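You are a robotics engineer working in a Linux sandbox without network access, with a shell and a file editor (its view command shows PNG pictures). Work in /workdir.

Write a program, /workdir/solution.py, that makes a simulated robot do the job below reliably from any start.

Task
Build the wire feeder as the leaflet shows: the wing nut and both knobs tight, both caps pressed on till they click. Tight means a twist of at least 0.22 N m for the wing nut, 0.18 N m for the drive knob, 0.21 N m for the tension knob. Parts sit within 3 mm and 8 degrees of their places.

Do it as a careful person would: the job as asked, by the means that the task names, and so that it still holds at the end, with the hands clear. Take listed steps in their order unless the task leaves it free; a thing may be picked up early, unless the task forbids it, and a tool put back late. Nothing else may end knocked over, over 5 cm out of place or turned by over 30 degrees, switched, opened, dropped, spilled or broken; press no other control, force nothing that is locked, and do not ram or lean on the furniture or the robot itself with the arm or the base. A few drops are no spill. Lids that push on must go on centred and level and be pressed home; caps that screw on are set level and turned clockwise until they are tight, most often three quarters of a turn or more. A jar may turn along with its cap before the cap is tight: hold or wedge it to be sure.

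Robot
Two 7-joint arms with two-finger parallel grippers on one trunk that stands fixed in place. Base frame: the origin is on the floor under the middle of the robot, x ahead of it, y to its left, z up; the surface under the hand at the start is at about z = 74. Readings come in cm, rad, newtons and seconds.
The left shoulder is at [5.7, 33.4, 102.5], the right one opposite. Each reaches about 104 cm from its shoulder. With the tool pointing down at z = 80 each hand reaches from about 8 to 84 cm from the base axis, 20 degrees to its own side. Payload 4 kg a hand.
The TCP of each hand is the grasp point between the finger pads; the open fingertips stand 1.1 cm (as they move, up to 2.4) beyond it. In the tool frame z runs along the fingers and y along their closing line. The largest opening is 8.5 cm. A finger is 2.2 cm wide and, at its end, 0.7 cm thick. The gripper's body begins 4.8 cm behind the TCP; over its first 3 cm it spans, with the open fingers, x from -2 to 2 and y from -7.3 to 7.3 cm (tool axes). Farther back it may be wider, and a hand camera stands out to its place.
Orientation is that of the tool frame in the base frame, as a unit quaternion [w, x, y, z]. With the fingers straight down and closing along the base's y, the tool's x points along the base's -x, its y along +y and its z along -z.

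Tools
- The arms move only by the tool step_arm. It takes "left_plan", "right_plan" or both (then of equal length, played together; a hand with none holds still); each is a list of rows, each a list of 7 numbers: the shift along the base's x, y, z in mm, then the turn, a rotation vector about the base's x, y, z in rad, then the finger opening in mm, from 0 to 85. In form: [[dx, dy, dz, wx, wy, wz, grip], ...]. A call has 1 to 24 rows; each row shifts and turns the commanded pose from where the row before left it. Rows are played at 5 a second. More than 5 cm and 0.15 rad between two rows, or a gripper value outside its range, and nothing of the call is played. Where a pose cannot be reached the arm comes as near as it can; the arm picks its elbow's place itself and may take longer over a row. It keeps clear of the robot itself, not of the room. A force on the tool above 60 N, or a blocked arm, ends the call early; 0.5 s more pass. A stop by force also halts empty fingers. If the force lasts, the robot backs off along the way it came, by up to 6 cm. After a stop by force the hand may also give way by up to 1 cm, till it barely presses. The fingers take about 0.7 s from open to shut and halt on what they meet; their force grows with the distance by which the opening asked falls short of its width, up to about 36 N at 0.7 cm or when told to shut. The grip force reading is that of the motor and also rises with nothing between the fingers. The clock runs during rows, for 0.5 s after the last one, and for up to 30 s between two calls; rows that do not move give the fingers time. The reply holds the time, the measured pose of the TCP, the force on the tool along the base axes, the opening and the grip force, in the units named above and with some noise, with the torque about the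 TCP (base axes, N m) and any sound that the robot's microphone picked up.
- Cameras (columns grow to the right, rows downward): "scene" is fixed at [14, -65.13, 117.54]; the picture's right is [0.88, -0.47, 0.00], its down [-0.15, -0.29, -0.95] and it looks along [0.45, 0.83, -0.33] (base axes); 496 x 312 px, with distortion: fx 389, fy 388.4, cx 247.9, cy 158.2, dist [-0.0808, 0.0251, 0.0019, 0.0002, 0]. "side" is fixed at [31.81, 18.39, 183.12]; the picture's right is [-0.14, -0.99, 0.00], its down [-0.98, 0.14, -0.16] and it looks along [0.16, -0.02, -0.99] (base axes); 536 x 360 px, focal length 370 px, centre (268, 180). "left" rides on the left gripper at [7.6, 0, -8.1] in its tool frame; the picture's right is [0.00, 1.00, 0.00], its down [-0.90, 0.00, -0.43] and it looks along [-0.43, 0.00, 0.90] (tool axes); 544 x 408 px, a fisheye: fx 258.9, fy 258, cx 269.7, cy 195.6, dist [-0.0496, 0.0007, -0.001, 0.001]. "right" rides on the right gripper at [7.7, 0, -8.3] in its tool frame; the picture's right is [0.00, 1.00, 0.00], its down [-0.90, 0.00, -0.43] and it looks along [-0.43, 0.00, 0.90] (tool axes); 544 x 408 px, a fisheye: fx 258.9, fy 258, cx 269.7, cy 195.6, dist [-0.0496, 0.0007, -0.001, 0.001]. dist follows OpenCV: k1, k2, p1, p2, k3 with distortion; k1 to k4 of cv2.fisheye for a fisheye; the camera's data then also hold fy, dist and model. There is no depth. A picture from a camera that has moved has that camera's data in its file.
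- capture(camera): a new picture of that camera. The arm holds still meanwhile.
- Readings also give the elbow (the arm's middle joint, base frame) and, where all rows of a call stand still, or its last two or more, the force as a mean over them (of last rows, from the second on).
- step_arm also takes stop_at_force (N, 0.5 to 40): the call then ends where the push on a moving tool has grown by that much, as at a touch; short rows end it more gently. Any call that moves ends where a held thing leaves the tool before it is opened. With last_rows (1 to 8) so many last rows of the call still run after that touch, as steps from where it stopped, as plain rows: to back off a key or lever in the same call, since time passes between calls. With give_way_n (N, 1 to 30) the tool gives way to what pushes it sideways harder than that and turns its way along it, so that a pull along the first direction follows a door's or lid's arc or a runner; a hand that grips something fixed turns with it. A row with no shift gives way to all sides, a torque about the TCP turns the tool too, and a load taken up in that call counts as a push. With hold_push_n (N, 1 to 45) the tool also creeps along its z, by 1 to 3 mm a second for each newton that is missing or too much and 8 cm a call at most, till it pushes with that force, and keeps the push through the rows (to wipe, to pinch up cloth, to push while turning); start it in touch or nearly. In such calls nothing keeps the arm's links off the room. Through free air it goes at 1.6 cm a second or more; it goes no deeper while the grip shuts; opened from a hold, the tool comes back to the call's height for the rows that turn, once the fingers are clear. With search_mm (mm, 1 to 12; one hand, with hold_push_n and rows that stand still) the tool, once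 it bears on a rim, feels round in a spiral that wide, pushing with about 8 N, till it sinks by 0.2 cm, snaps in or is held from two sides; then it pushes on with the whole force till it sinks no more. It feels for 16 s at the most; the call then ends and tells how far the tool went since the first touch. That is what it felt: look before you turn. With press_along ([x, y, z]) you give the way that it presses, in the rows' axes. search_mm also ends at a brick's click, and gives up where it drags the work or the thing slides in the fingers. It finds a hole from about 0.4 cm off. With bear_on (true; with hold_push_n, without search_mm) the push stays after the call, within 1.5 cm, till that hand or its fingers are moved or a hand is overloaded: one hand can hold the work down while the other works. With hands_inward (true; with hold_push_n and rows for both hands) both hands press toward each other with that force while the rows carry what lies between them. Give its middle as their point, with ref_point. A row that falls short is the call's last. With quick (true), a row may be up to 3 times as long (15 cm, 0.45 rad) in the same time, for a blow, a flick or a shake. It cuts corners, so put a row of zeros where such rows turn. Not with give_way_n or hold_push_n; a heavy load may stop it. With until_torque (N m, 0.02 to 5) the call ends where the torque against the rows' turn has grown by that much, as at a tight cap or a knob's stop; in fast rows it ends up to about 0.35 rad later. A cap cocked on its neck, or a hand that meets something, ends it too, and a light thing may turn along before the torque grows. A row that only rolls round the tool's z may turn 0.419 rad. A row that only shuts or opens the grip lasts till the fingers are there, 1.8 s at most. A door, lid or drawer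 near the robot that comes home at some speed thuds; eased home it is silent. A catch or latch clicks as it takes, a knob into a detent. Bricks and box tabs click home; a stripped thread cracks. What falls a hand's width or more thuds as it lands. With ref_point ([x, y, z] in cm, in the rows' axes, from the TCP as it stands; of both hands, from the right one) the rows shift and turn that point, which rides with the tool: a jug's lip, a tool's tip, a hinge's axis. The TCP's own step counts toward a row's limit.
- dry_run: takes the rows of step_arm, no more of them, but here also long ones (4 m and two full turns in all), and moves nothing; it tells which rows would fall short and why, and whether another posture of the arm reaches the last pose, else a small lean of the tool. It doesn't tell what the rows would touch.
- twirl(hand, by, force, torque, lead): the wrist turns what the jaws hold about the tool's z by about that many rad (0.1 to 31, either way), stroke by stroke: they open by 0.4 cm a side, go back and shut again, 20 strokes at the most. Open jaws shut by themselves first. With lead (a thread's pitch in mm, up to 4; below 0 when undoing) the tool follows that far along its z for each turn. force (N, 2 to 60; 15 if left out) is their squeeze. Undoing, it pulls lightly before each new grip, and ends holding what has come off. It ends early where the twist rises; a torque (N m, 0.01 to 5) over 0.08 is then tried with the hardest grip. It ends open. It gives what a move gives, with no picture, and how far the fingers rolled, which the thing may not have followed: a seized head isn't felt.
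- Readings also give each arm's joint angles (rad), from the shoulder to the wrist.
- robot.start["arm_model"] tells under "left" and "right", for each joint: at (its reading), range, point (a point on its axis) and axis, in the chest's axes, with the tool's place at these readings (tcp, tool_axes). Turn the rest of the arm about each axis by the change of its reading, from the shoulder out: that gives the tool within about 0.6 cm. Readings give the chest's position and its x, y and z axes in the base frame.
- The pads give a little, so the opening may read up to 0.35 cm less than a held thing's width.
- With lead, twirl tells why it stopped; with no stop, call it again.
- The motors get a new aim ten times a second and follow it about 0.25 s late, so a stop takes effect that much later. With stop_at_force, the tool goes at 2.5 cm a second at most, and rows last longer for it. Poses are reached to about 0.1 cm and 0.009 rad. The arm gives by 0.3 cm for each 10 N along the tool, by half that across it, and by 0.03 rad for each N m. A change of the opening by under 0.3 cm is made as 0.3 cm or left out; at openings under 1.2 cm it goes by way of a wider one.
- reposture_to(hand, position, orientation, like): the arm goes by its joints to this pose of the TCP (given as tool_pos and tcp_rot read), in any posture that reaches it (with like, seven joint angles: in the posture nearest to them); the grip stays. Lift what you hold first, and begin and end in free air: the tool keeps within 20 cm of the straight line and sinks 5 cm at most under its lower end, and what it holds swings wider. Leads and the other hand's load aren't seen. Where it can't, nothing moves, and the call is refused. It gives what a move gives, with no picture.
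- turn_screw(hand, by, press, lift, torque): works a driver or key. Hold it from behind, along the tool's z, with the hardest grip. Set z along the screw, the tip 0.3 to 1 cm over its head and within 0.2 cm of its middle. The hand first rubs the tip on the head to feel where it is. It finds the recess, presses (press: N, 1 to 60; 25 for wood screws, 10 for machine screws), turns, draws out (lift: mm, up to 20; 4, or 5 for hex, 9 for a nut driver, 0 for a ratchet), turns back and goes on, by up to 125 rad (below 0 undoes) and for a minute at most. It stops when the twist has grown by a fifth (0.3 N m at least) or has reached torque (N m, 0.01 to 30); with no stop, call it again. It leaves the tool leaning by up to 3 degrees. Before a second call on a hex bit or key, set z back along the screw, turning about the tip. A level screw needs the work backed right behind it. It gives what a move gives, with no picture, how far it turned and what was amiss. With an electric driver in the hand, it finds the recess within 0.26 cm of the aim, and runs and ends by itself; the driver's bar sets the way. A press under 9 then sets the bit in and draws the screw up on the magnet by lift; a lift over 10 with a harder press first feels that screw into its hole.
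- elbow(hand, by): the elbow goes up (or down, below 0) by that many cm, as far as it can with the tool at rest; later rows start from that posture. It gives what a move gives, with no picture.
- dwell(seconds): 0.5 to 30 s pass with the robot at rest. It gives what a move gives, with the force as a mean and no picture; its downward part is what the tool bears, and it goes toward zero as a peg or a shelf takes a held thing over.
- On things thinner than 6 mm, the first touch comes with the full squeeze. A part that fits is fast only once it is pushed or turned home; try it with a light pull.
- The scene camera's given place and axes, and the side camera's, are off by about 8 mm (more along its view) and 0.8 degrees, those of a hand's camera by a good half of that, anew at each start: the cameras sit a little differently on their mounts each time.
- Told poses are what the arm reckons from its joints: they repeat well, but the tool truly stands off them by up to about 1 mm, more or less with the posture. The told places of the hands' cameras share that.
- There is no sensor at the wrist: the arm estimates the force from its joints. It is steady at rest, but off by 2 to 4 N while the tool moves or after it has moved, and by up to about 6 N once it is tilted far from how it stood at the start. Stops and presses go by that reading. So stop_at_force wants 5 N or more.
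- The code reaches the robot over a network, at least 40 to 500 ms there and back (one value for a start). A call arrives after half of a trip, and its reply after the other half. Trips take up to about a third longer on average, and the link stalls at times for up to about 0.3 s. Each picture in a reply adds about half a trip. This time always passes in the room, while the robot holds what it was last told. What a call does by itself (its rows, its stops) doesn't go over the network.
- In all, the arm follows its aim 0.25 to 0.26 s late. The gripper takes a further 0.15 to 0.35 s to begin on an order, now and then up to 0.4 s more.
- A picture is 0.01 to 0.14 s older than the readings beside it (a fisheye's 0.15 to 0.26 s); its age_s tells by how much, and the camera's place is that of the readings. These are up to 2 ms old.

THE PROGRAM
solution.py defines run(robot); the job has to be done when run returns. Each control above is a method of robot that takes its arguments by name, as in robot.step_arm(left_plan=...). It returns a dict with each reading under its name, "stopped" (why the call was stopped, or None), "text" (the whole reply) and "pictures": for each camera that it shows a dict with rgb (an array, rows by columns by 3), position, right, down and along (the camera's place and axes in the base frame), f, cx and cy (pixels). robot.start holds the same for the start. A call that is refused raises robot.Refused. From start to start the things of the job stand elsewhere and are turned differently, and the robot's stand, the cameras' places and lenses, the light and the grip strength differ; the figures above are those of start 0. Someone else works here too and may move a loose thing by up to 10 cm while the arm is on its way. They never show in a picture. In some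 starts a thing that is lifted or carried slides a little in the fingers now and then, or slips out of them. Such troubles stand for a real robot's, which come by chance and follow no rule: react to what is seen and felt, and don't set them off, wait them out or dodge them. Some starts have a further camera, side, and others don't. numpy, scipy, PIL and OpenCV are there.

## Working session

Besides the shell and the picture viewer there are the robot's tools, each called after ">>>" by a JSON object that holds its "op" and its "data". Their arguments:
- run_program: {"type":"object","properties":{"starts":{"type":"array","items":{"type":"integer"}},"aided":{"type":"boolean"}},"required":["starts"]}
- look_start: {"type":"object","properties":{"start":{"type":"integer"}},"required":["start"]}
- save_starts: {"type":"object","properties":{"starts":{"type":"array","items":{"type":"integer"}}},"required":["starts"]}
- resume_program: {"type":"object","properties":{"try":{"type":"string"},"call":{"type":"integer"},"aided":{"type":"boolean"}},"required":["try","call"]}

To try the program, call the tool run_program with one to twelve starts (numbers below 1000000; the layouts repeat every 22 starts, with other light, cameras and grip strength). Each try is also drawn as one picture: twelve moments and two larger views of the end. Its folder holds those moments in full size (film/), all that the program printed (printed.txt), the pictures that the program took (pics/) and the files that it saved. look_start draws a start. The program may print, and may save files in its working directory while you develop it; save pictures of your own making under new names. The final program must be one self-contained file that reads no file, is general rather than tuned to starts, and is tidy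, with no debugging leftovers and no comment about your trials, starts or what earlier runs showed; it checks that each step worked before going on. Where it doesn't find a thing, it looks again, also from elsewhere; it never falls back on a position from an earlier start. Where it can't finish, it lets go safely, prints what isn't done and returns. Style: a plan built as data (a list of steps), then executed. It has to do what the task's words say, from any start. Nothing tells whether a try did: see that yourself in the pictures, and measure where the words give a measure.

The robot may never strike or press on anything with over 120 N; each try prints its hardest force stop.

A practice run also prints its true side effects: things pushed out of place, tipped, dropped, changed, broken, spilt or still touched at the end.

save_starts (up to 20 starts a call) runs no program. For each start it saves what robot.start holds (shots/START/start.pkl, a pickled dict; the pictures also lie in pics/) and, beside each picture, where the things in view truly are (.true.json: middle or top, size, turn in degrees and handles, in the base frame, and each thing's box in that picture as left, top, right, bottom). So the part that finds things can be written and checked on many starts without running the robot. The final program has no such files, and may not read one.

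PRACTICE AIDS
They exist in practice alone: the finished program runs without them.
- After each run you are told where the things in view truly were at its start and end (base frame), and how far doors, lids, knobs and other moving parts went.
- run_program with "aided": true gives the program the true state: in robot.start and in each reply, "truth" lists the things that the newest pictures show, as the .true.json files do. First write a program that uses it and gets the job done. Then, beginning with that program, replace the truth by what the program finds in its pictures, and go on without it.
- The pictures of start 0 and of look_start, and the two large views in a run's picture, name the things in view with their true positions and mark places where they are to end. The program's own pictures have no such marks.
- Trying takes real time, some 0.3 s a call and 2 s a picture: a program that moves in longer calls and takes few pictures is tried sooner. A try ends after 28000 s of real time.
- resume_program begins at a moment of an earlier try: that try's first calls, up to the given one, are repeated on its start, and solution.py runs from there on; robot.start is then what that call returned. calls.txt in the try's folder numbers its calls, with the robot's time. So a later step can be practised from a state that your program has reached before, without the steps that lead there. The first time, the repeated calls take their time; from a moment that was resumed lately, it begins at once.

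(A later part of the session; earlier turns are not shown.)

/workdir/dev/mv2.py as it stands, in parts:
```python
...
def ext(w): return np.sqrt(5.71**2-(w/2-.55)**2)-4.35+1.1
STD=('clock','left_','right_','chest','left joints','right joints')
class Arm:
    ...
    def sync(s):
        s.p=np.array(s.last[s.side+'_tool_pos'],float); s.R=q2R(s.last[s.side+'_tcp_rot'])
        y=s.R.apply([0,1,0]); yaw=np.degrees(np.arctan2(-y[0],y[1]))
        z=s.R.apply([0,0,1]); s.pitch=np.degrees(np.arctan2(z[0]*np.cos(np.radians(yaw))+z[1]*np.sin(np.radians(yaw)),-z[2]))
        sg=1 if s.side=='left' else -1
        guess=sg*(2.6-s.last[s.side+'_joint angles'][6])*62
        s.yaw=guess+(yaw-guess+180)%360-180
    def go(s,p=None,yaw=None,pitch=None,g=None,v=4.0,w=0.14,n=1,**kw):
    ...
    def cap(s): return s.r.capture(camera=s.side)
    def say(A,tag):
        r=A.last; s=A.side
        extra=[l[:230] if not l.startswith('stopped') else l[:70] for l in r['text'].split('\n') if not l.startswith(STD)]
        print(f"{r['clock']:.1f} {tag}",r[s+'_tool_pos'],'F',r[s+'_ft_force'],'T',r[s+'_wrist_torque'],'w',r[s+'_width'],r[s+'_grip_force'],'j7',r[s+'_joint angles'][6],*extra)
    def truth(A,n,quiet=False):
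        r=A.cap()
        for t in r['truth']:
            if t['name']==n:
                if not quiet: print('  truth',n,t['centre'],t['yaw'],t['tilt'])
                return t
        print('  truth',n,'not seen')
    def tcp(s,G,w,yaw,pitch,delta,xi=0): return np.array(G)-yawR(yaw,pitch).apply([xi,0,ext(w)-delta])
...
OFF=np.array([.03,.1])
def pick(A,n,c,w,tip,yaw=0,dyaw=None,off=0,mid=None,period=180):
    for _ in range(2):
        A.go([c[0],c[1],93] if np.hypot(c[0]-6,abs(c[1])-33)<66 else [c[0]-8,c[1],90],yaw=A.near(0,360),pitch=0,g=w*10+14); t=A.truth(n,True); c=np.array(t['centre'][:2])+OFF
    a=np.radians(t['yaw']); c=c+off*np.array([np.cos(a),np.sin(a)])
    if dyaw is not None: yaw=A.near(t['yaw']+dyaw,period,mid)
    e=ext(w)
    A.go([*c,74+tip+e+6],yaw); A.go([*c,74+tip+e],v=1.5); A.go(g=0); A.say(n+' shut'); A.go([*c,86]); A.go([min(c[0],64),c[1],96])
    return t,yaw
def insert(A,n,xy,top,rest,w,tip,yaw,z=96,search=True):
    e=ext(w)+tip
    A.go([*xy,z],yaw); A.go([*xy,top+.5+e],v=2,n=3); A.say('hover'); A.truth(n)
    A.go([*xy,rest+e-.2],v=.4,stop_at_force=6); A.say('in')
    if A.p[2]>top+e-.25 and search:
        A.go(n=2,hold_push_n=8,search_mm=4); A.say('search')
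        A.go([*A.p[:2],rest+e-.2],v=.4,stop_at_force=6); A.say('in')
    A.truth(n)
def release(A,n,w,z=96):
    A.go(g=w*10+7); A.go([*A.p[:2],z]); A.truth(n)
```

```bash
cd /workdir; tail -1 runs/008*/calls.txt; cat > solution.py <<'E'
import sys; sys.path.insert(0,'/workdir/dev')
from mv2 import *
def run(robot):
    robot.start=robot.dwell(seconds=.5)
    L=Arm(robot,'left'); R=Arm(robot,'right'); print(L.yaw,L.pitch)
    n='wing nut'
    for i in range(5):
        L.last=robot.twirl(hand='left',by=6.28,force=30,torque=.3,lead=1.25); L.say('twirl'); L.truth(n); L.truth('brake spring')
        if L.last['fingers rolled']<6: print({k:v for k,v in L.last.items() if not k.startswith(STD) and k not in('truth','text')}); break
    L.sync(); L.g=53; L.go([*L.p[:2],99]); L.go([45,40,100],90)
    T={'inlet guide':[67,-16.9],'outlet guide':[48.8,-5.3],'shaft spacer':[44.7,5.2],'drive roll':[52.6,-12.9],'drive knob':[69.9,-10.5]}
    def at(u,v): return np.array([57+v,14-u])+OFF
    for n,u,off in(('inlet guide',2.8,.7),('outlet guide',11.2,-.9)):
        t,yaw=pick(R,n,T[n],1.6,1.3,dyaw=0,off=off,period=360,mid=-150)
        insert(R,n,at(u,0),79.6,78.8,1.6,1.3,-90); release(R,n,1.6)
    n='shaft spacer'; pick(R,n,T[n],2.2,.15); insert(R,n,at(7,-1.55),82.2,78.8,2.2,.15,-90); release(R,n,2.2)
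    R.go([55.5,7+7.6,87],-270); R.cap(); R.go([55.5,7+7.6,96]); R.go([50,0,96],-90)
    n='drive roll'; pick(R,n,T[n],3,.15,dyaw=0,period=90); insert(R,n,at(7,-1.55),82.2,79.8,3,.15,-90)
E
```

```text
156 356.2 s capture
```

>>> {"op": "resume_program", "data": {"try": "008_start0", "call": 156, "aided": true}}

```text
start 0: the program ran to its end; ended at 488 s after 75 calls; force stops 0; side effects: feed roll is still touched; picture: runs/009_start0/film.png
truly, at the start (base frame, cm): brake disc middle [40.3, 30.3, 74.5], turned -179.0 degrees; small wire spool middle [56.2, 44.1, 76.9], turned -16.0 degrees; spool washer middle [69.3, 25.9, 74.5], turned -46.0 degrees; brake spring middle [46.9, 13.7, 75.0], turned 3.0 degrees; inlet guide middle [67.0, -16.9, 75.3], turned -168.0 degrees; outlet guide middle [48.8, -5.3, 75.3], turned -91.0 degrees; shaft spacer middle [44.7, 5.2, 74.5], turned 1.0 degrees; drive roll middle [52.6, -12.9, 74.6], turned 166.0 degrees; pressure arm middle [75.1, 13.4, 75.5], turned 118.0 degrees; pressure roller middle [63.0, -10.1, 74.6], turned 114.0 degrees; wing nut middle [66.9, 37.9, 74.8], turned 132.0 degrees; drive knob middle [69.9, -10.5, 75.4], turned 75.0 degrees; roller cap middle [71.2, 1.2, 74.7], turned -7.0 degrees; pivot cap middle [34.8, -2.1, 74.8], turned -73.0 degrees; tension knob middle [78.2, -13.6, 75.5], turned 135.0 degrees; feeder base middle [57.0, 14.0, 82.0], turned -90.0 degrees
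truly, at the end (base frame, cm): small wire spool middle [57.0, 21.6, 82.7], turned -17.0 degrees; spool washer middle [57.0, 21.6, 86.1], turned -47.0 degrees; brake spring middle [57.1, 21.5, 87.6], turned 1.0 degrees; inlet guide middle [57.0, 11.9, 80.1], turned -90.0 degrees; outlet guide middle [57.0, 1.9, 80.1], turned -90.0 degrees; shaft spacer middle [55.5, 7.0, 79.3], turned -75.0 degrees; drive roll middle [55.5, 7.0, 80.4], turned 180.0 degrees; pressure arm middle [75.1, 13.4, 75.5], turned 118.0 degrees; pressure roller middle [63.0, -10.1, 74.6], turned 114.0 degrees; wing nut middle [57.0, 21.5, 89.6], turned 12.0 degrees; drive knob middle [69.9, -10.5, 75.4], turned 75.0 degrees; roller cap middle [71.2, 1.2, 74.7], turned -7.0 degrees; pivot cap middle [34.8, -2.1, 74.8], turned -73.0 degrees; tension knob middle [78.2, -13.6, 75.5], turned 135.0 degrees; feeder base middle [57.0, 14.0, 82.0], turned -90.0 degrees; magnet middle [47.5, 57.0, 75.7], turned -90.0 degrees
89.34146275249157 0.5792653134128045
383.9 twirl [56.93, 21.58, 91.58] F [0.9, 1.4, -0.2] T [-0.11, 0.2, 0.06] w 5.37 0.1 j7 0.955 fingers rolled: 2.321 strokes: 4 stopped: the twist at the wrist rose to the torque asked for
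  truth wing nut [57.0, 21.5, 89.6] 12.0 0
  truth brake spring [57.1, 21.5, 87.6] 1.0 0
{'stopped': 'the twist at the wrist rose to the torque asked for', 'fingers rolled': 2.321, 'strokes': 4, 'pictures': {}}
398.7 inlet guide shut [66.41, -17.0, 77.78] F [0.1, -0.4, -2.6] T [0.01, -0.11, -0.04] w 1.61 35.8 j7 0.058
405.8 hover [57.05, 11.18, 83.85] F [-0.9, -0.3, -1.2] T [0.0, -0.29, 0.13] w 1.61 36.0 j7 0.834
  truth inlet guide [57.0, 11.7, 81.4] -90.0 0
407.4 in [57.03, 11.28, 82.56] F [-1.3, 0.9, 1.8] T [-0.06, -0.08, 0.11] w 1.61 35.5 j7 0.833
  truth inlet guide [57.0, 11.9, 80.1] -90.0 0
  truth inlet guide [57.0, 11.9, 80.1] -90.0 0
420.6 outlet guide shut [48.74, -4.44, 77.72] F [-1.0, 0.2, -1.8] T [-0.09, -0.15, 0.03] w 1.61 36.2 j7 0.948
426.3 hover [56.98, 2.78, 83.74] F [-3.2, -0.3, -1.8] T [-0.15, -0.49, 0.12] w 1.61 35.8 j7 0.96
  truth outlet guide [57.0, 1.9, 81.3] -90.0 0
427.9 in [56.97, 2.77, 82.52] F [-1.6, -0.4, 2.9] T [-0.07, -0.16, 0.12] w 1.61 35.9 j7 0.958
  truth outlet guide [57.0, 1.9, 80.1] -90.0 0
  truth outlet guide [57.0, 1.9, 80.1] -90.0 0
439.4 shaft spacer shut [44.63, 5.15, 76.44] F [-2.5, 0.3, -1.7] T [-0.04, -0.46, 0.13] w 2.2 36.1 j7 2.103
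447.0 hover [55.46, 6.98, 85.18] F [-1.6, -0.3, -2.3] T [0.02, -0.28, 0.06] w 2.11 35.9 j7 0.888
  truth shaft spacer [55.5, 6.9, 83.3] -75.0 0
450.1 in [55.42, 7.02, 81.22] F [-1.1, -1.0, 2.0] T [0.03, -0.2, 0.18] w 2.11 35.8 j7 0.885
  truth shaft spacer [55.5, 7.0, 79.3] -75.0 0
  truth shaft spacer [55.5, 7.0, 79.3] -75.0 0
478.9 drive roll shut [52.58, -12.8, 76.39] F [-0.5, 0.0, -0.3] T [0.06, -0.16, 0.21] w 2.99 35.4 j7 0.969
485.0 hover [55.49, 7.11, 85.18] F [-1.4, -0.5, -0.3] T [-0.09, -0.23, 0.2] w 2.99 36.0 j7 0.897
  truth drive roll [55.5, 7.0, 83.4] 180.0 0
487.4 in [55.46, 7.12, 82.2] F [-2.2, 0.6, 3.0] T [-0.27, -0.24, 0.22] w 2.99 35.9 j7 0.897
  truth drive roll [55.5, 7.0, 80.4] 180.0 0
```

```bash
cd /workdir; tail -1 runs/009*/calls.txt; cat > solution.py <<'E'
import sys; sys.path.insert(0,'/workdir/dev')
from mv2 import *
def run(robot):
    robot.start=robot.dwell(seconds=.5)
    L=Arm(robot,'left'); R=Arm(robot,'right'); R.g=0
    def at(u,v): return np.array([57+v,14-u])+OFF
    release(R,'drive roll',3)
    def screw(A,n,lead):
        for i in range(3):
            A.go(yaw=A.yaw-30,hold_push_n=4); A.say('turn')
        A.truth(n)
        for i in range(6):
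            A.last=robot.twirl(hand=A.side,by=12.56,force=30,torque=.3,lead=lead); A.say('twirl'); A.truth(n)
            if A.last['stopped']: break
        A.sync(); A.g=A.last[A.side+'_width']*10; A.go([*A.p[:2],96])
    n='drive knob'; pick(R,n,[69.9,-10.5],2.6,1.5); insert(R,n,at(7,-1.55),82.2,81,2.6,1.5,-90,search=False); screw(R,n,1)
    R.go([50,-25,98])
    n='pressure arm'; L.go([66,16,92],118,g=36); t=L.truth(n); a=np.radians(t['yaw'])
    c=np.array(t['centre'][:2])+OFF+3.8*np.array([np.cos(a),np.sin(a)])+1.6*np.array([-np.sin(a),np.cos(a)]); e=ext(2.2)+.15
    L.go([*c,80+e],t['yaw']); L.go([*c,74+e],v=1.5); L.go(g=0); L.say('shut'); L.go([*c,86]); L.go([64,8,96]); L.truth(n)
    insert(L,n,at(7.15+3.8,4.85),81.2,78.8,2.2,.15,270); release(L,n,2.2)
    L.go([45,35,98],90)
    n='pressure roller'; pick(R,n,[63,-10.1],2.9,.2); insert(R,n,at(7.15,1.55),81.8,79.8,2.9,.2,-180); R.go(g=33); R.go([*R.p[:2],96]); R.truth(n)
E
```

```text
231 487.6 s capture
```

>>> {"op": "resume_program", "data": {"try": "009_start0", "call": 231, "aided": true}}

```text
start 0: the program ran to its end; ended at 795 s after 70 calls; force stops 0; side effects: none; picture: runs/010_start0/film.png
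truly, at the start (base frame, cm): brake disc middle [40.3, 30.3, 74.5], turned -179.0 degrees; small wire spool middle [56.2, 44.1, 76.9], turned -16.0 degrees; spool washer middle [69.3, 25.9, 74.5], turned -46.0 degrees; brake spring middle [46.9, 13.7, 75.0], turned 3.0 degrees; inlet guide middle [67.0, -16.9, 75.3], turned -168.0 degrees; outlet guide middle [48.8, -5.3, 75.3], turned -91.0 degrees; shaft spacer middle [44.7, 5.2, 74.5], turned 1.0 degrees; drive roll middle [52.6, -12.9, 74.6], turned 166.0 degrees; pressure arm middle [75.1, 13.4, 75.5], turned 118.0 degrees; pressure roller middle [63.0, -10.1, 74.6], turned 114.0 degrees; wing nut middle [66.9, 37.9, 74.8], turned 132.0 degrees; drive knob middle [69.9, -10.5, 75.4], turned 75.0 degrees; roller cap middle [71.2, 1.2, 74.7], turned -7.0 degrees; pivot cap middle [34.8, -2.1, 74.8], turned -73.0 degrees; tension knob middle [78.2, -13.6, 75.5], turned 135.0 degrees; feeder base middle [57.0, 14.0, 82.0], turned -90.0 degrees
truly, at the end (base frame, cm): small wire spool middle [57.0, 21.6, 82.7], turned -17.0 degrees; spool washer middle [57.0, 21.6, 86.1], turned -47.0 degrees; brake spring middle [57.1, 21.5, 87.6], turned 1.0 degrees; inlet guide middle [57.0, 11.9, 80.1], turned -90.0 degrees; outlet guide middle [57.0, 1.9, 80.1], turned -90.0 degrees; shaft spacer middle [55.5, 7.0, 79.3], turned -91.0 degrees; drive roll middle [55.5, 7.0, 80.4], turned 178.0 degrees; pressure arm middle [60.2, 6.8, 80.3], turned -90.0 degrees; pressure roller middle [58.5, 6.9, 80.4], turned -64.0 degrees; wing nut middle [57.0, 21.5, 89.6], turned 13.0 degrees; drive knob middle [55.4, 7.0, 82.4], turned 86.0 degrees; roller cap middle [71.2, 1.2, 74.7], turned -7.0 degrees; pivot cap middle [34.8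, -2.1, 74.8], turned -73.0 degrees; tension knob middle [78.2, -13.6, 75.5], turned 135.0 degrees; feeder base middle [57.0, 14.0, 82.0], turned -90.0 degrees; magnet middle [47.5, 57.0, 75.7], turned -90.0 degrees
98, 85.22] F [0.5, 0.7, -2.6] T [-0.22, -0.03, -0.08] w 3.85 0.1 j7 -0.635 fingers rolled: 12.566 strokes: 6
  truth drive knob [55.4, 7.0, 82.8] -105.0 0
632.5 twirl [55.51, 6.92, 85.04] F [-1.6, 0.9, -2.0] T [-0.15, -0.25, 0.05] w 3.85 0.1 j7 -0.654 fingers rolled: 12.566 strokes: 6
  truth drive knob [55.4, 7.0, 82.6] -105.0 0
695.1 twirl [55.37, 6.94, 84.89] F [-0.4, 0.9, -1.9] T [-0.18, -0.12, 0.01] w 3.85 0.1 j7 -0.66 fingers rolled: 12.566 strokes: 6
  truth drive knob [55.4, 7.0, 82.4] -105.0 0
722.2 twirl [55.4, 6.96, 84.86] F [-0.5, 1.3, -1.0] T [-0.14, -0.08, 0.02] w 3.85 0.0 j7 -0.503 fingers rolled: 2.653 strokes: 4 stopped: the twist at the wrist rose to the torque asked for
  truth drive knob [55.4, 7.0, 82.4] 86.0 0
  truth pressure arm [75.1, 13.4, 75.5] 118.0 0
733.5 shut [71.94, 16.09, 76.56] F [-0.2, 0.0, 0.6] T [-0.1, 0.09, 0.04] w 2.2 35.6 j7 0.752
  truth pressure arm [67.2, 5.4, 94.8] 118.0 0
742.7 hover [61.95, 3.05, 84.33] F [-1.6, 1.5, -0.2] T [-0.3, -0.13, -0.02] w 2.2 36.1 j7 -1.92
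  truth pressure arm [60.4, 6.8, 83.2] -90.0 0
744.3 in [62.02, 3.05, 83.78] F [-0.6, 1.6, 0.5] T [-0.24, 0.03, -0.01] w 2.2 35.5 j7 -1.918 stopped in row 4 (left hand): the force on the tool changed by as much
749.9 search [61.81, 3.1, 81.39] F [-0.1, 1.7, 1.4] T [-0.23, 0.2, 0.02] w 2.2 36.4 j7 -1.911 the left tool went since the first touch: [-0.22, 0.06, -2.39] stopped in row 2 (left hand): it sank and bears again, or is held from
750.7 in [61.83, 3.1, 81.38] F [-1.2, 2.3, 4.7] T [-0.26, 0.24, 0.03] w 2.2 35.6 j7 -1.911
  truth pressure arm [60.2, 6.8, 80.3] -90.0 0
  truth pressure arm [60.2, 6.8, 80.3] -90.0 0
770.8 pressure roller shut [63.06, -9.97, 76.53] F [-0.9, 0.0, 0.6] T [0.06, -0.22, 0.14] w 2.88 35.6 j7 2.41
780.4 hover [58.69, 7.06, 84.85] F [-1.8, 0.3, -1.1] T [-0.01, -0.36, 0.06] w 2.88 36.0 j7 -0.653
  truth pressure roller [58.7, 7.1, 82.9] -65.0 0
782.0 in [58.61, 7.02, 84.23] F [0.7, 1.3, -3.5] T [-0.14, 0.0, -0.04] w 2.88 35.8 j7 -0.653 stopped in row 4 (right hand): the force on the tool changed by as muc
789.9 search [58.46, 6.87, 82.35] F [0.4, 2.0, -3.2] T [-0.28, -0.13, -0.04] w 2.88 35.8 j7 -0.653 the right tool went since the first touch: [-0.14, -0.18, 0.0] stopped in row 2 (right hand): it sank and bears again, or is held fro
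790.7 in [58.45, 6.9, 82.34] F [-1.3, 1.5, -0.3] T [-0.12, -0.16, -0.03] w 2.88 36.0 j7 -0.661
  truth pressure roller [58.5, 6.9, 80.4] -65.0 1
  truth pressure roller [58.5, 6.9, 80.4] -64.0 0
```

```bash
cd /workdir; head -16 runs/010*/printed.txt | cut -c1-250; tail -1 runs/010*/calls.txt; cat > solution.py <<'E'
import sys; sys.path.insert(0,'/workdir/dev')
from mv2 import *
def run(robot):
    robot.start=robot.dwell(seconds=.5)
    L=Arm(robot,'left'); R=Arm(robot,'right')
    def at(u,v): return np.array([57+v,14-u])+OFF
    def press(A,n,w):
        for f in (10,20,30):
            A.go(n=4,hold_push_n=f); A.say('push'); A.truth(n)
        release(A,n,w)
    n='pivot cap'; pick(R,n,[34.8,-2.1],2,.2); R.go([50,0,96]); R.go([55,0,96]); e=ext(2)+.2
    # hand over by the table to the left arm
    R.go([42,8,90]); R.go([42,8,75+e]); R.go([42,8,73.8+e],v=.3,stop_at_force=5); R.say('down'); release(R,n,2); R.go([45,-30,98],-90)
    pick(L,n,[42,8],2,.2); insert(L,n,at(2.8,4.85),80.7,79.8,2,.2,90,search=False); press(L,n,2)
    n='roller cap'; c=np.array([71.2,1.2])+OFF; e=ext(1.7)+.2
    L.go([64,6,90],0,g=31); L.truth(n); L.go([*c,78+e]); L.say('over'); L.go([*c,74+e],v=1.5); L.say('at'); L.go(g=0); L.go([*c,79+e]); L.go([66,4,86]); L.go([62,7,96])
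    insert(L,n,at(7,1.55),81.8,81,1.7,.2,180,search=False); press(L,n,1.7); L.go([45,35,98],90)
    n='tension knob'; c=np.array([78.2,-13.6])+OFF; G=np.r_[c,76.25]
    p=R.tcp(G,3.2,0,20,.7); R.go(p+[-8,0,12],0,20,g=46); R.truth(n); R.go(p+[0,0,5]); R.go(p,v=1.5); R.say('at'); R.go(g=0); R.say('shut'); R.go(p+[0,0,8]); R.truth(n)
    p=R.tcp([60,-14,76.25],3.2,0,20,.7); R.go(p+[0,0,10]); R.go(p+[0,0,1]); R.go(p-[0,0,.3],v=.3,stop_at_force=5); R.say('down'); R.truth(n); release(R,n,3.2)
    pick(R,n,[60,-14],3.2,1.6); insert(R,n,at(11.5,4.85),81.2,79.8,3.2,1.6,-10,search=False)
    # own strokes
    A=R; xy=A.p[:2].copy()
    for i in range(14):
        y0=A.yaw; n=11
        rows=[[0,0,-1.25*.4/6.283,0,0,-.4,0]]*n
        A.last=robot.step_arm(right_plan=rows,until_torque=.3); A.g=0; A.say('turn'); st=A.last['stopped']; A.truth('tension knob')
        if st: break
        A.go(g=40); A.last=robot.step_arm(right_plan=[[0,0,0,0,0,.4,40]]*n); A.sync(); A.go(g=0)
E
```

```text
  truth drive roll [55.5, 7.0, 80.4] -180.0 0
497.2 drive knob shut [69.98, -10.4, 77.78] F [-1.9, 1.2, -1.1] T [-0.33, -0.39, 0.06] w 2.53 35.6 j7 2.679
504.4 hover [55.47, 7.15, 86.48] F [-0.2, 1.2, -0.9] T [-0.29, -0.06, -0.05] w 2.53 35.5 j7 0.888
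  truth drive knob [55.5, 7.3, 84.1] -15.0 0
506.1 in [55.51, 7.17, 85.84] F [-0.2, 0.9, -1.4] T [-0.17, -0.08, 0.12] w 2.53 36.0 j7 0.887 stopped in row 4 (right hand): the force on the tool changed by as muc
  truth drive knob [55.5, 7.3, 83.5] -15.0 0
507.7 turn [55.67, 7.13, 85.89] F [-1.1, 0.8, 3.7] T [-0.14, -0.26, 0.03] w 2.53 35.4 j7 0.41
509.1 turn [55.7, 7.12, 85.89] F [-1.1, 1.5, 1.9] T [-0.44, -0.28, -0.07] w 2.53 36.0 j7 -0.059
510.5 turn [55.69, 7.12, 85.89] F [-0.8, 0.2, 2.2] T [-0.13, -0.15, 0.02] w 2.53 35.7 j7 -0.534
  truth drive knob [55.8, 7.1, 83.5] -105.0 1
570.8 twirl [55.46, 6.98, 85.22] F [0.5, 0.7, -2.6] T [-0.22, -0.03, -0.08] w 3.85 0.1 j7 -0.635 fingers rolled: 12.566 strokes: 6
  truth drive knob [55.4, 7.0, 82.8] -105.0 0
632.5 twirl [55.51, 6.92, 85.04] F [-1.6, 0.9, -2.0] T [-0.15, -0.25, 0.05] w 3.85 0.1 j7 -0.654 fingers rolled: 12.566 strokes: 6
  truth drive knob [55.4, 7.0, 82.6] -105.0 0
695.1 twirl [55.37, 6.94, 84.89] F [-0.4, 0.9, -1.9] T [-0.18, -0.12, 0.01] w 3.85 0.1 j7 -0.66 fingers rolled: 12.566 strokes: 6
  truth drive knob [55.4, 7.0, 82.4] -105.0 0
301 794.4 s capture
```

>>> {"op": "resume_program", "data": {"try": "010_start0", "call": 301, "aided": true}}

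```text
start 0: the program ran to its end; ended at 1056 s after 140 calls; force stops 1, the hardest at 60 N; side effects: feed tension is still touched; picture: runs/011_start0/film.png
truly, at the start (base frame, cm): brake disc middle [40.3, 30.3, 74.5], turned -179.0 degrees; small wire spool middle [56.2, 44.1, 76.9], turned -16.0 degrees; spool washer middle [69.3, 25.9, 74.5], turned -46.0 degrees; brake spring middle [46.9, 13.7, 75.0], turned 3.0 degrees; inlet guide middle [67.0, -16.9, 75.3], turned -168.0 degrees; outlet guide middle [48.8, -5.3, 75.3], turned -91.0 degrees; shaft spacer middle [44.7, 5.2, 74.5], turned 1.0 degrees; drive roll middle [52.6, -12.9, 74.6], turned 166.0 degrees; pressure arm middle [75.1, 13.4, 75.5], turned 118.0 degrees; pressure roller middle [63.0, -10.1, 74.6], turned 114.0 degrees; wing nut middle [66.9, 37.9, 74.8], turned 132.0 degrees; drive knob middle [69.9, -10.5, 75.4], turned 75.0 degrees; roller cap middle [71.2, 1.2, 74.7], turned -7.0 degrees; pivot cap middle [34.8, -2.1, 74.8], turned -73.0 degrees; tension knob middle [78.2, -13.6, 75.5], turned 135.0 degrees; feeder base middle [57.0, 14.0, 82.0], turned -90.0 degrees
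truly, at the end (base frame, cm): small wire spool middle [57.0, 21.6, 82.7], turned -17.0 degrees; spool washer middle [57.0, 21.6, 86.1], turned -46.0 degrees; brake spring middle [57.1, 21.5, 87.6], turned 1.0 degrees; inlet guide middle [57.0, 11.9, 80.1], turned -87.0 degrees; outlet guide middle [57.0, 1.9, 80.1], turned -90.0 degrees; shaft spacer middle [55.5, 7.0, 79.3], turned -90.0 degrees; drive roll middle [55.5, 7.0, 80.4], turned 178.0 degrees; pressure arm middle [70.3, 18.8, 75.5], turned 145.0 degrees; pressure roller middle [58.4, 7.2, 79.4], turned -64.0 degrees; wing nut middle [57.0, 21.5, 89.6], turned 13.0 degrees; drive knob middle [55.5, 7.0, 82.4], turned 86.0 degrees; roller cap middle [58.5, 6.8, 80.7], turned 169.0 degrees; pivot cap middle [61.8, 11.2, 80.6], turned 22.0 degrees; tension knob middle [61.8, 2.5, 81.3], turned -119.0 degrees; feeder base middle [57.0, 14.0, 82.0], turned -90.0 degrees; short tube middle [54.3, -23.7, 75.2], turned 0.0 degrees
on knob [59.7, -13.9, 75.5] 135.0 0
926.4 tension knob shut [59.76, -13.76, 77.94] F [-1.3, 0.6, -0.1] T [-0.1, -0.21, 0.13] w 3.08 36.0 j7 2.367 stops so far: 1, the hardest at 60 N
933.8 hover [61.84, 2.68, 85.66] F [-1.1, 1.5, -2.2] T [-0.22, -0.29, 0.12] w 3.08 35.5 j7 2.168 stops so far: 1, the hardest at 60 N
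  truth tension knob [61.8, 2.7, 83.2] 125.0 0
935.4 in [61.83, 2.64, 85.13] F [-1.3, 1.5, -1.2] T [-0.27, -0.17, 0.15] w 3.08 35.8 j7 2.166 stops so far: 1, the hardest at 60 N stopped in row 4 (right hand): the force on the tool changed by as muc
  truth tension knob [61.7, 2.7, 82.7] 125.0 0
940.2 turn [61.81, 2.67, 85.06] F [-2.6, -1.4, -2.3] T [-0.2, -0.34, 0.12] w 3.08 36.1 j7 -1.621 stops so far: 1, the hardest at 60 N
  truth tension knob [61.8, 2.6, 82.6] -127.0 0
952.0 turn [61.78, 2.6, 84.92] F [-2.9, -1.3, -0.8] T [-0.07, -0.16, 0.09] w 3.19 36.1 j7 -1.642 stops so far: 1, the hardest at 60 N
  truth tension knob [61.8, 2.5, 82.0] -18.0 0
963.8 turn [61.79, 2.51, 84.87] F [-6.5, -2.0, -0.8] T [-0.18, -0.53, 0.01] w 3.17 35.6 j7 -1.67 stops so far: 1, the hardest at 60 N
  truth tension knob [61.8, 2.5, 81.9] 89.0 0
977.9 turn [61.78, 2.59, 84.76] F [-4.8, -1.9, -1.0] T [-0.2, -0.34, -0.03] w 3.12 36.3 j7 -1.625 stops so far: 1, the hardest at 60 N
  truth tension knob [61.8, 2.5, 81.8] -161.0 0
991.8 turn [61.79, 2.57, 84.62] F [-3.8, -2.2, -0.6] T [-0.11, -0.38, 0.05] w 3.19 36.0 j7 -1.665 stops so far: 1, the hardest at 60 N
  truth tension knob [61.8, 2.5, 81.7] -53.0 0
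1003.5 turn [61.78, 2.56, 84.54] F [-4.3, -1.4, -1.1] T [-0.19, -0.24, 0.05] w 3.12 35.8 j7 -1.634 stops so far: 1, the hardest at 60 N
  truth tension knob [61.8, 2.5, 81.6] 55.0 0
1015.9 turn [61.8, 2.57, 84.4] F [-5.2, -2.2, -0.2] T [-0.1, -0.42, 0.1] w 3.17 36.0 j7 -1.655 stops so far: 1, the hardest at 60 N
  truth tension knob [61.8, 2.5, 81.5] 163.0 0
1029.9 turn [61.81, 2.52, 84.28] F [-5.6, -2.0, -2.1] T [-0.01, -0.29, 0.22] w 3.17 35.9 j7 -1.623 stops so far: 1, the hardest at 60 N
  truth tension knob [61.8, 2.5, 81.4] -89.0 0
1045.5 turn [61.82, 2.52, 84.14] F [-4.7, -4.0, -1.2] T [-0.03, -0.13, 0.01] w 3.12 35.7 j7 -1.613 stops so far: 1, the hardest at 60 N
  truth tension knob [61.8, 2.5, 81.3] 21.0 0
1056.1 turn [61.87, 2.52, 84.11] F [1.1, 2.5, -2.3] T [-0.29, -0.05, -0.26] w 3.19 36.0 j7 0.045 stops so far: 1, the hardest at 60 N stopped in row 7 (right hand): the torque grew by the amount asked; th
  truth tension knob [61.8, 2.5, 81.3] -119.0 0
```

```bash
cd /workdir; head -40 runs/011*/printed.txt | cut -c1-250; tail -1 runs/011*/calls.txt
```

```text
827.7 pivot cap shut [34.84, -1.98, 76.68] F [-0.7, 0.6, -1.8] T [-0.07, -0.06, 0.19] w 2.0 35.6 j7 1.656
837.8 down [42.04, 7.97, 76.7] F [-1.1, 0.0, 0.4] T [-0.04, -0.06, -0.02] w 2.0 35.4 j7 1.792 stopped in row 5 (right hand): the force on the tool changed by as muc
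  truth pivot cap [42.0, 8.0, 74.8] -73.0 0
853.1 pivot cap shut [42.04, 8.1, 76.56] F [0.2, 1.8, 2.2] T [-0.22, 0.09, -0.04] w 1.96 35.9 j7 1.984
860.6 hover [61.79, 11.42, 83.69] F [1.7, 1.0, 2.4] T [-0.03, 0.25, -0.02] w 1.96 35.7 j7 1.065
  truth pivot cap [61.8, 11.3, 81.9] 18.0 0
862.4 in [61.84, 11.35, 82.51] F [-1.3, 0.8, 7.1] T [-0.01, 0.11, -0.05] w 1.96 35.9 j7 1.061
  truth pivot cap [61.8, 11.2, 80.7] 18.0 0
864.1 push [61.85, 11.32, 82.5] F [-2.5, 1.2, 10.2] T [0.0, 0.15, -0.05] w 1.96 35.8 j7 1.061
  truth pivot cap [61.9, 11.2, 80.7] 18.0 0
865.7 push [61.8, 11.33, 82.41] F [-7.2, 2.7, 20.3] T [-0.02, 0.22, -0.06] w 1.96 35.9 j7 1.063 heard: snap
  truth pivot cap [61.8, 11.2, 80.6] 18.0 0
867.3 push [61.8, 11.3, 82.17] F [-10.2, 3.5, 27.0] T [-0.01, 0.25, -0.09] w 1.96 35.5 j7 1.061
  truth pivot cap [61.8, 11.2, 80.6] 21.0 0
  truth pivot cap [61.8, 11.2, 80.6] 21.0 0
  truth roller cap [71.2, 1.2, 74.7] -7.0 0
875.6 over [71.15, 1.14, 80.59] F [0.0, -0.3, 0.8] T [0.06, 0.1, -0.07] w 3.12 0.0 j7 2.646 stops so far: 1, the hardest at 60 N
876.8 at [71.23, 1.21, 76.66] F [0.1, 1.3, 2.4] T [-0.13, 0.06, -0.04] w 3.12 0.1 j7 2.621 stops so far: 1, the hardest at 60 N
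889.2 hover [58.5, 6.86, 84.85] F [-0.1, 0.6, 1.2] T [-0.08, 0.21, 0.02] w 1.67 36.0 j7 -0.414 stops so far: 1, the hardest at 60 N
  truth roller cap [58.5, 6.8, 82.9] 172.0 0
890.8 in [58.53, 6.86, 83.39] F [0.2, -0.4, 1.5] T [0.15, 0.1, 0.02] w 1.67 36.0 j7 -0.412 stops so far: 1, the hardest at 60 N
  truth roller cap [58.5, 6.8, 81.5] 172.0 0
892.4 push [58.52, 6.88, 82.65] F [-2.2, 2.5, 6.8] T [-0.11, 0.04, -0.03] w 1.67 35.5 j7 -0.41 stops so far: 1, the hardest at 60 N
  truth roller cap [58.5, 6.8, 80.7] 172.0 0
894.0 push [58.57, 6.82, 82.62] F [-6.1, 4.4, 19.8] T [-0.11, 0.04, 0.0] w 1.67 35.5 j7 -0.412 stops so far: 1, the hardest at 60 N
  truth roller cap [58.6, 6.8, 80.7] 172.0 0
895.6 push [58.73, 6.76, 82.4] F [-5.2, 3.8, 26.5] T [0.01, 0.13, 0.01] w 1.67 35.7 j7 -0.412 stops so far: 1, the hardest at 60 N
  truth roller cap [58.7, 6.7, 80.7] 172.0 0
  truth roller cap [58.5, 6.8, 80.7] 169.0 0
  truth tension knob [78.2, -13.6, 75.5] 135.0 0
908.5 at [77.68, -13.31, 77.78] F [-0.3, 1.1, -0.6] T [-0.17, -0.19, 0.07] w 4.64 0.1 j7 2.391 stops so far: 1, the hardest at 60 N
910.0 shut [77.68, -13.36, 77.91] F [-0.9, 2.3, -0.8] T [-0.36, -0.34, -0.05] w 3.08 35.5 j7 2.391 stops so far: 1, the hardest at 60 N
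  truth tension knob [78.0, -13.4, 83.4] 135.0 3
916.0 down [59.49, -13.91, 77.98] F [-1.7, 2.0, -1.2] T [-0.42, -0.28, 0.03] w 3.08 36.0 j7 1.861 stops so far: 1, the hardest at 60 N stopped in row 5 (right hand): the force on the tool changed by as muc
  truth tension knob [59.8, -13.9, 75.5] 135.0 3
  truth tension knob [59.7, -13.9, 75.5] 135.0 0
926.4 tension knob shut [59.76, -13.76, 77.94] F [-1.3, 0.6, -0.1] T [-0.1, -0.21, 0.13] w 3.08 36.0 j7 2.367 stops so far: 1, the hardest at 60 N
933.8 hover [61.84, 2.68, 85.66] F [-1.1, 1.5, -2.2] T [-0.22, -0.29, 0.12] w 3.08 35.5 j7 2.168 stops so far: 1, the hardest at 60 N
  truth tension knob [61.8, 2.7, 83.2] 125.0 0
935.4 in [61.83, 2.64, 85.13] F [-1.3, 1.5, -1.2] T [-0.27, -0.17, 0.15] w 3.08 35.8 j7 2.166 stops so far: 1, the hardest at 60 N stopped in row 4 (right hand): the force on the tool changed by as muc
441 1056.2 s capture
```

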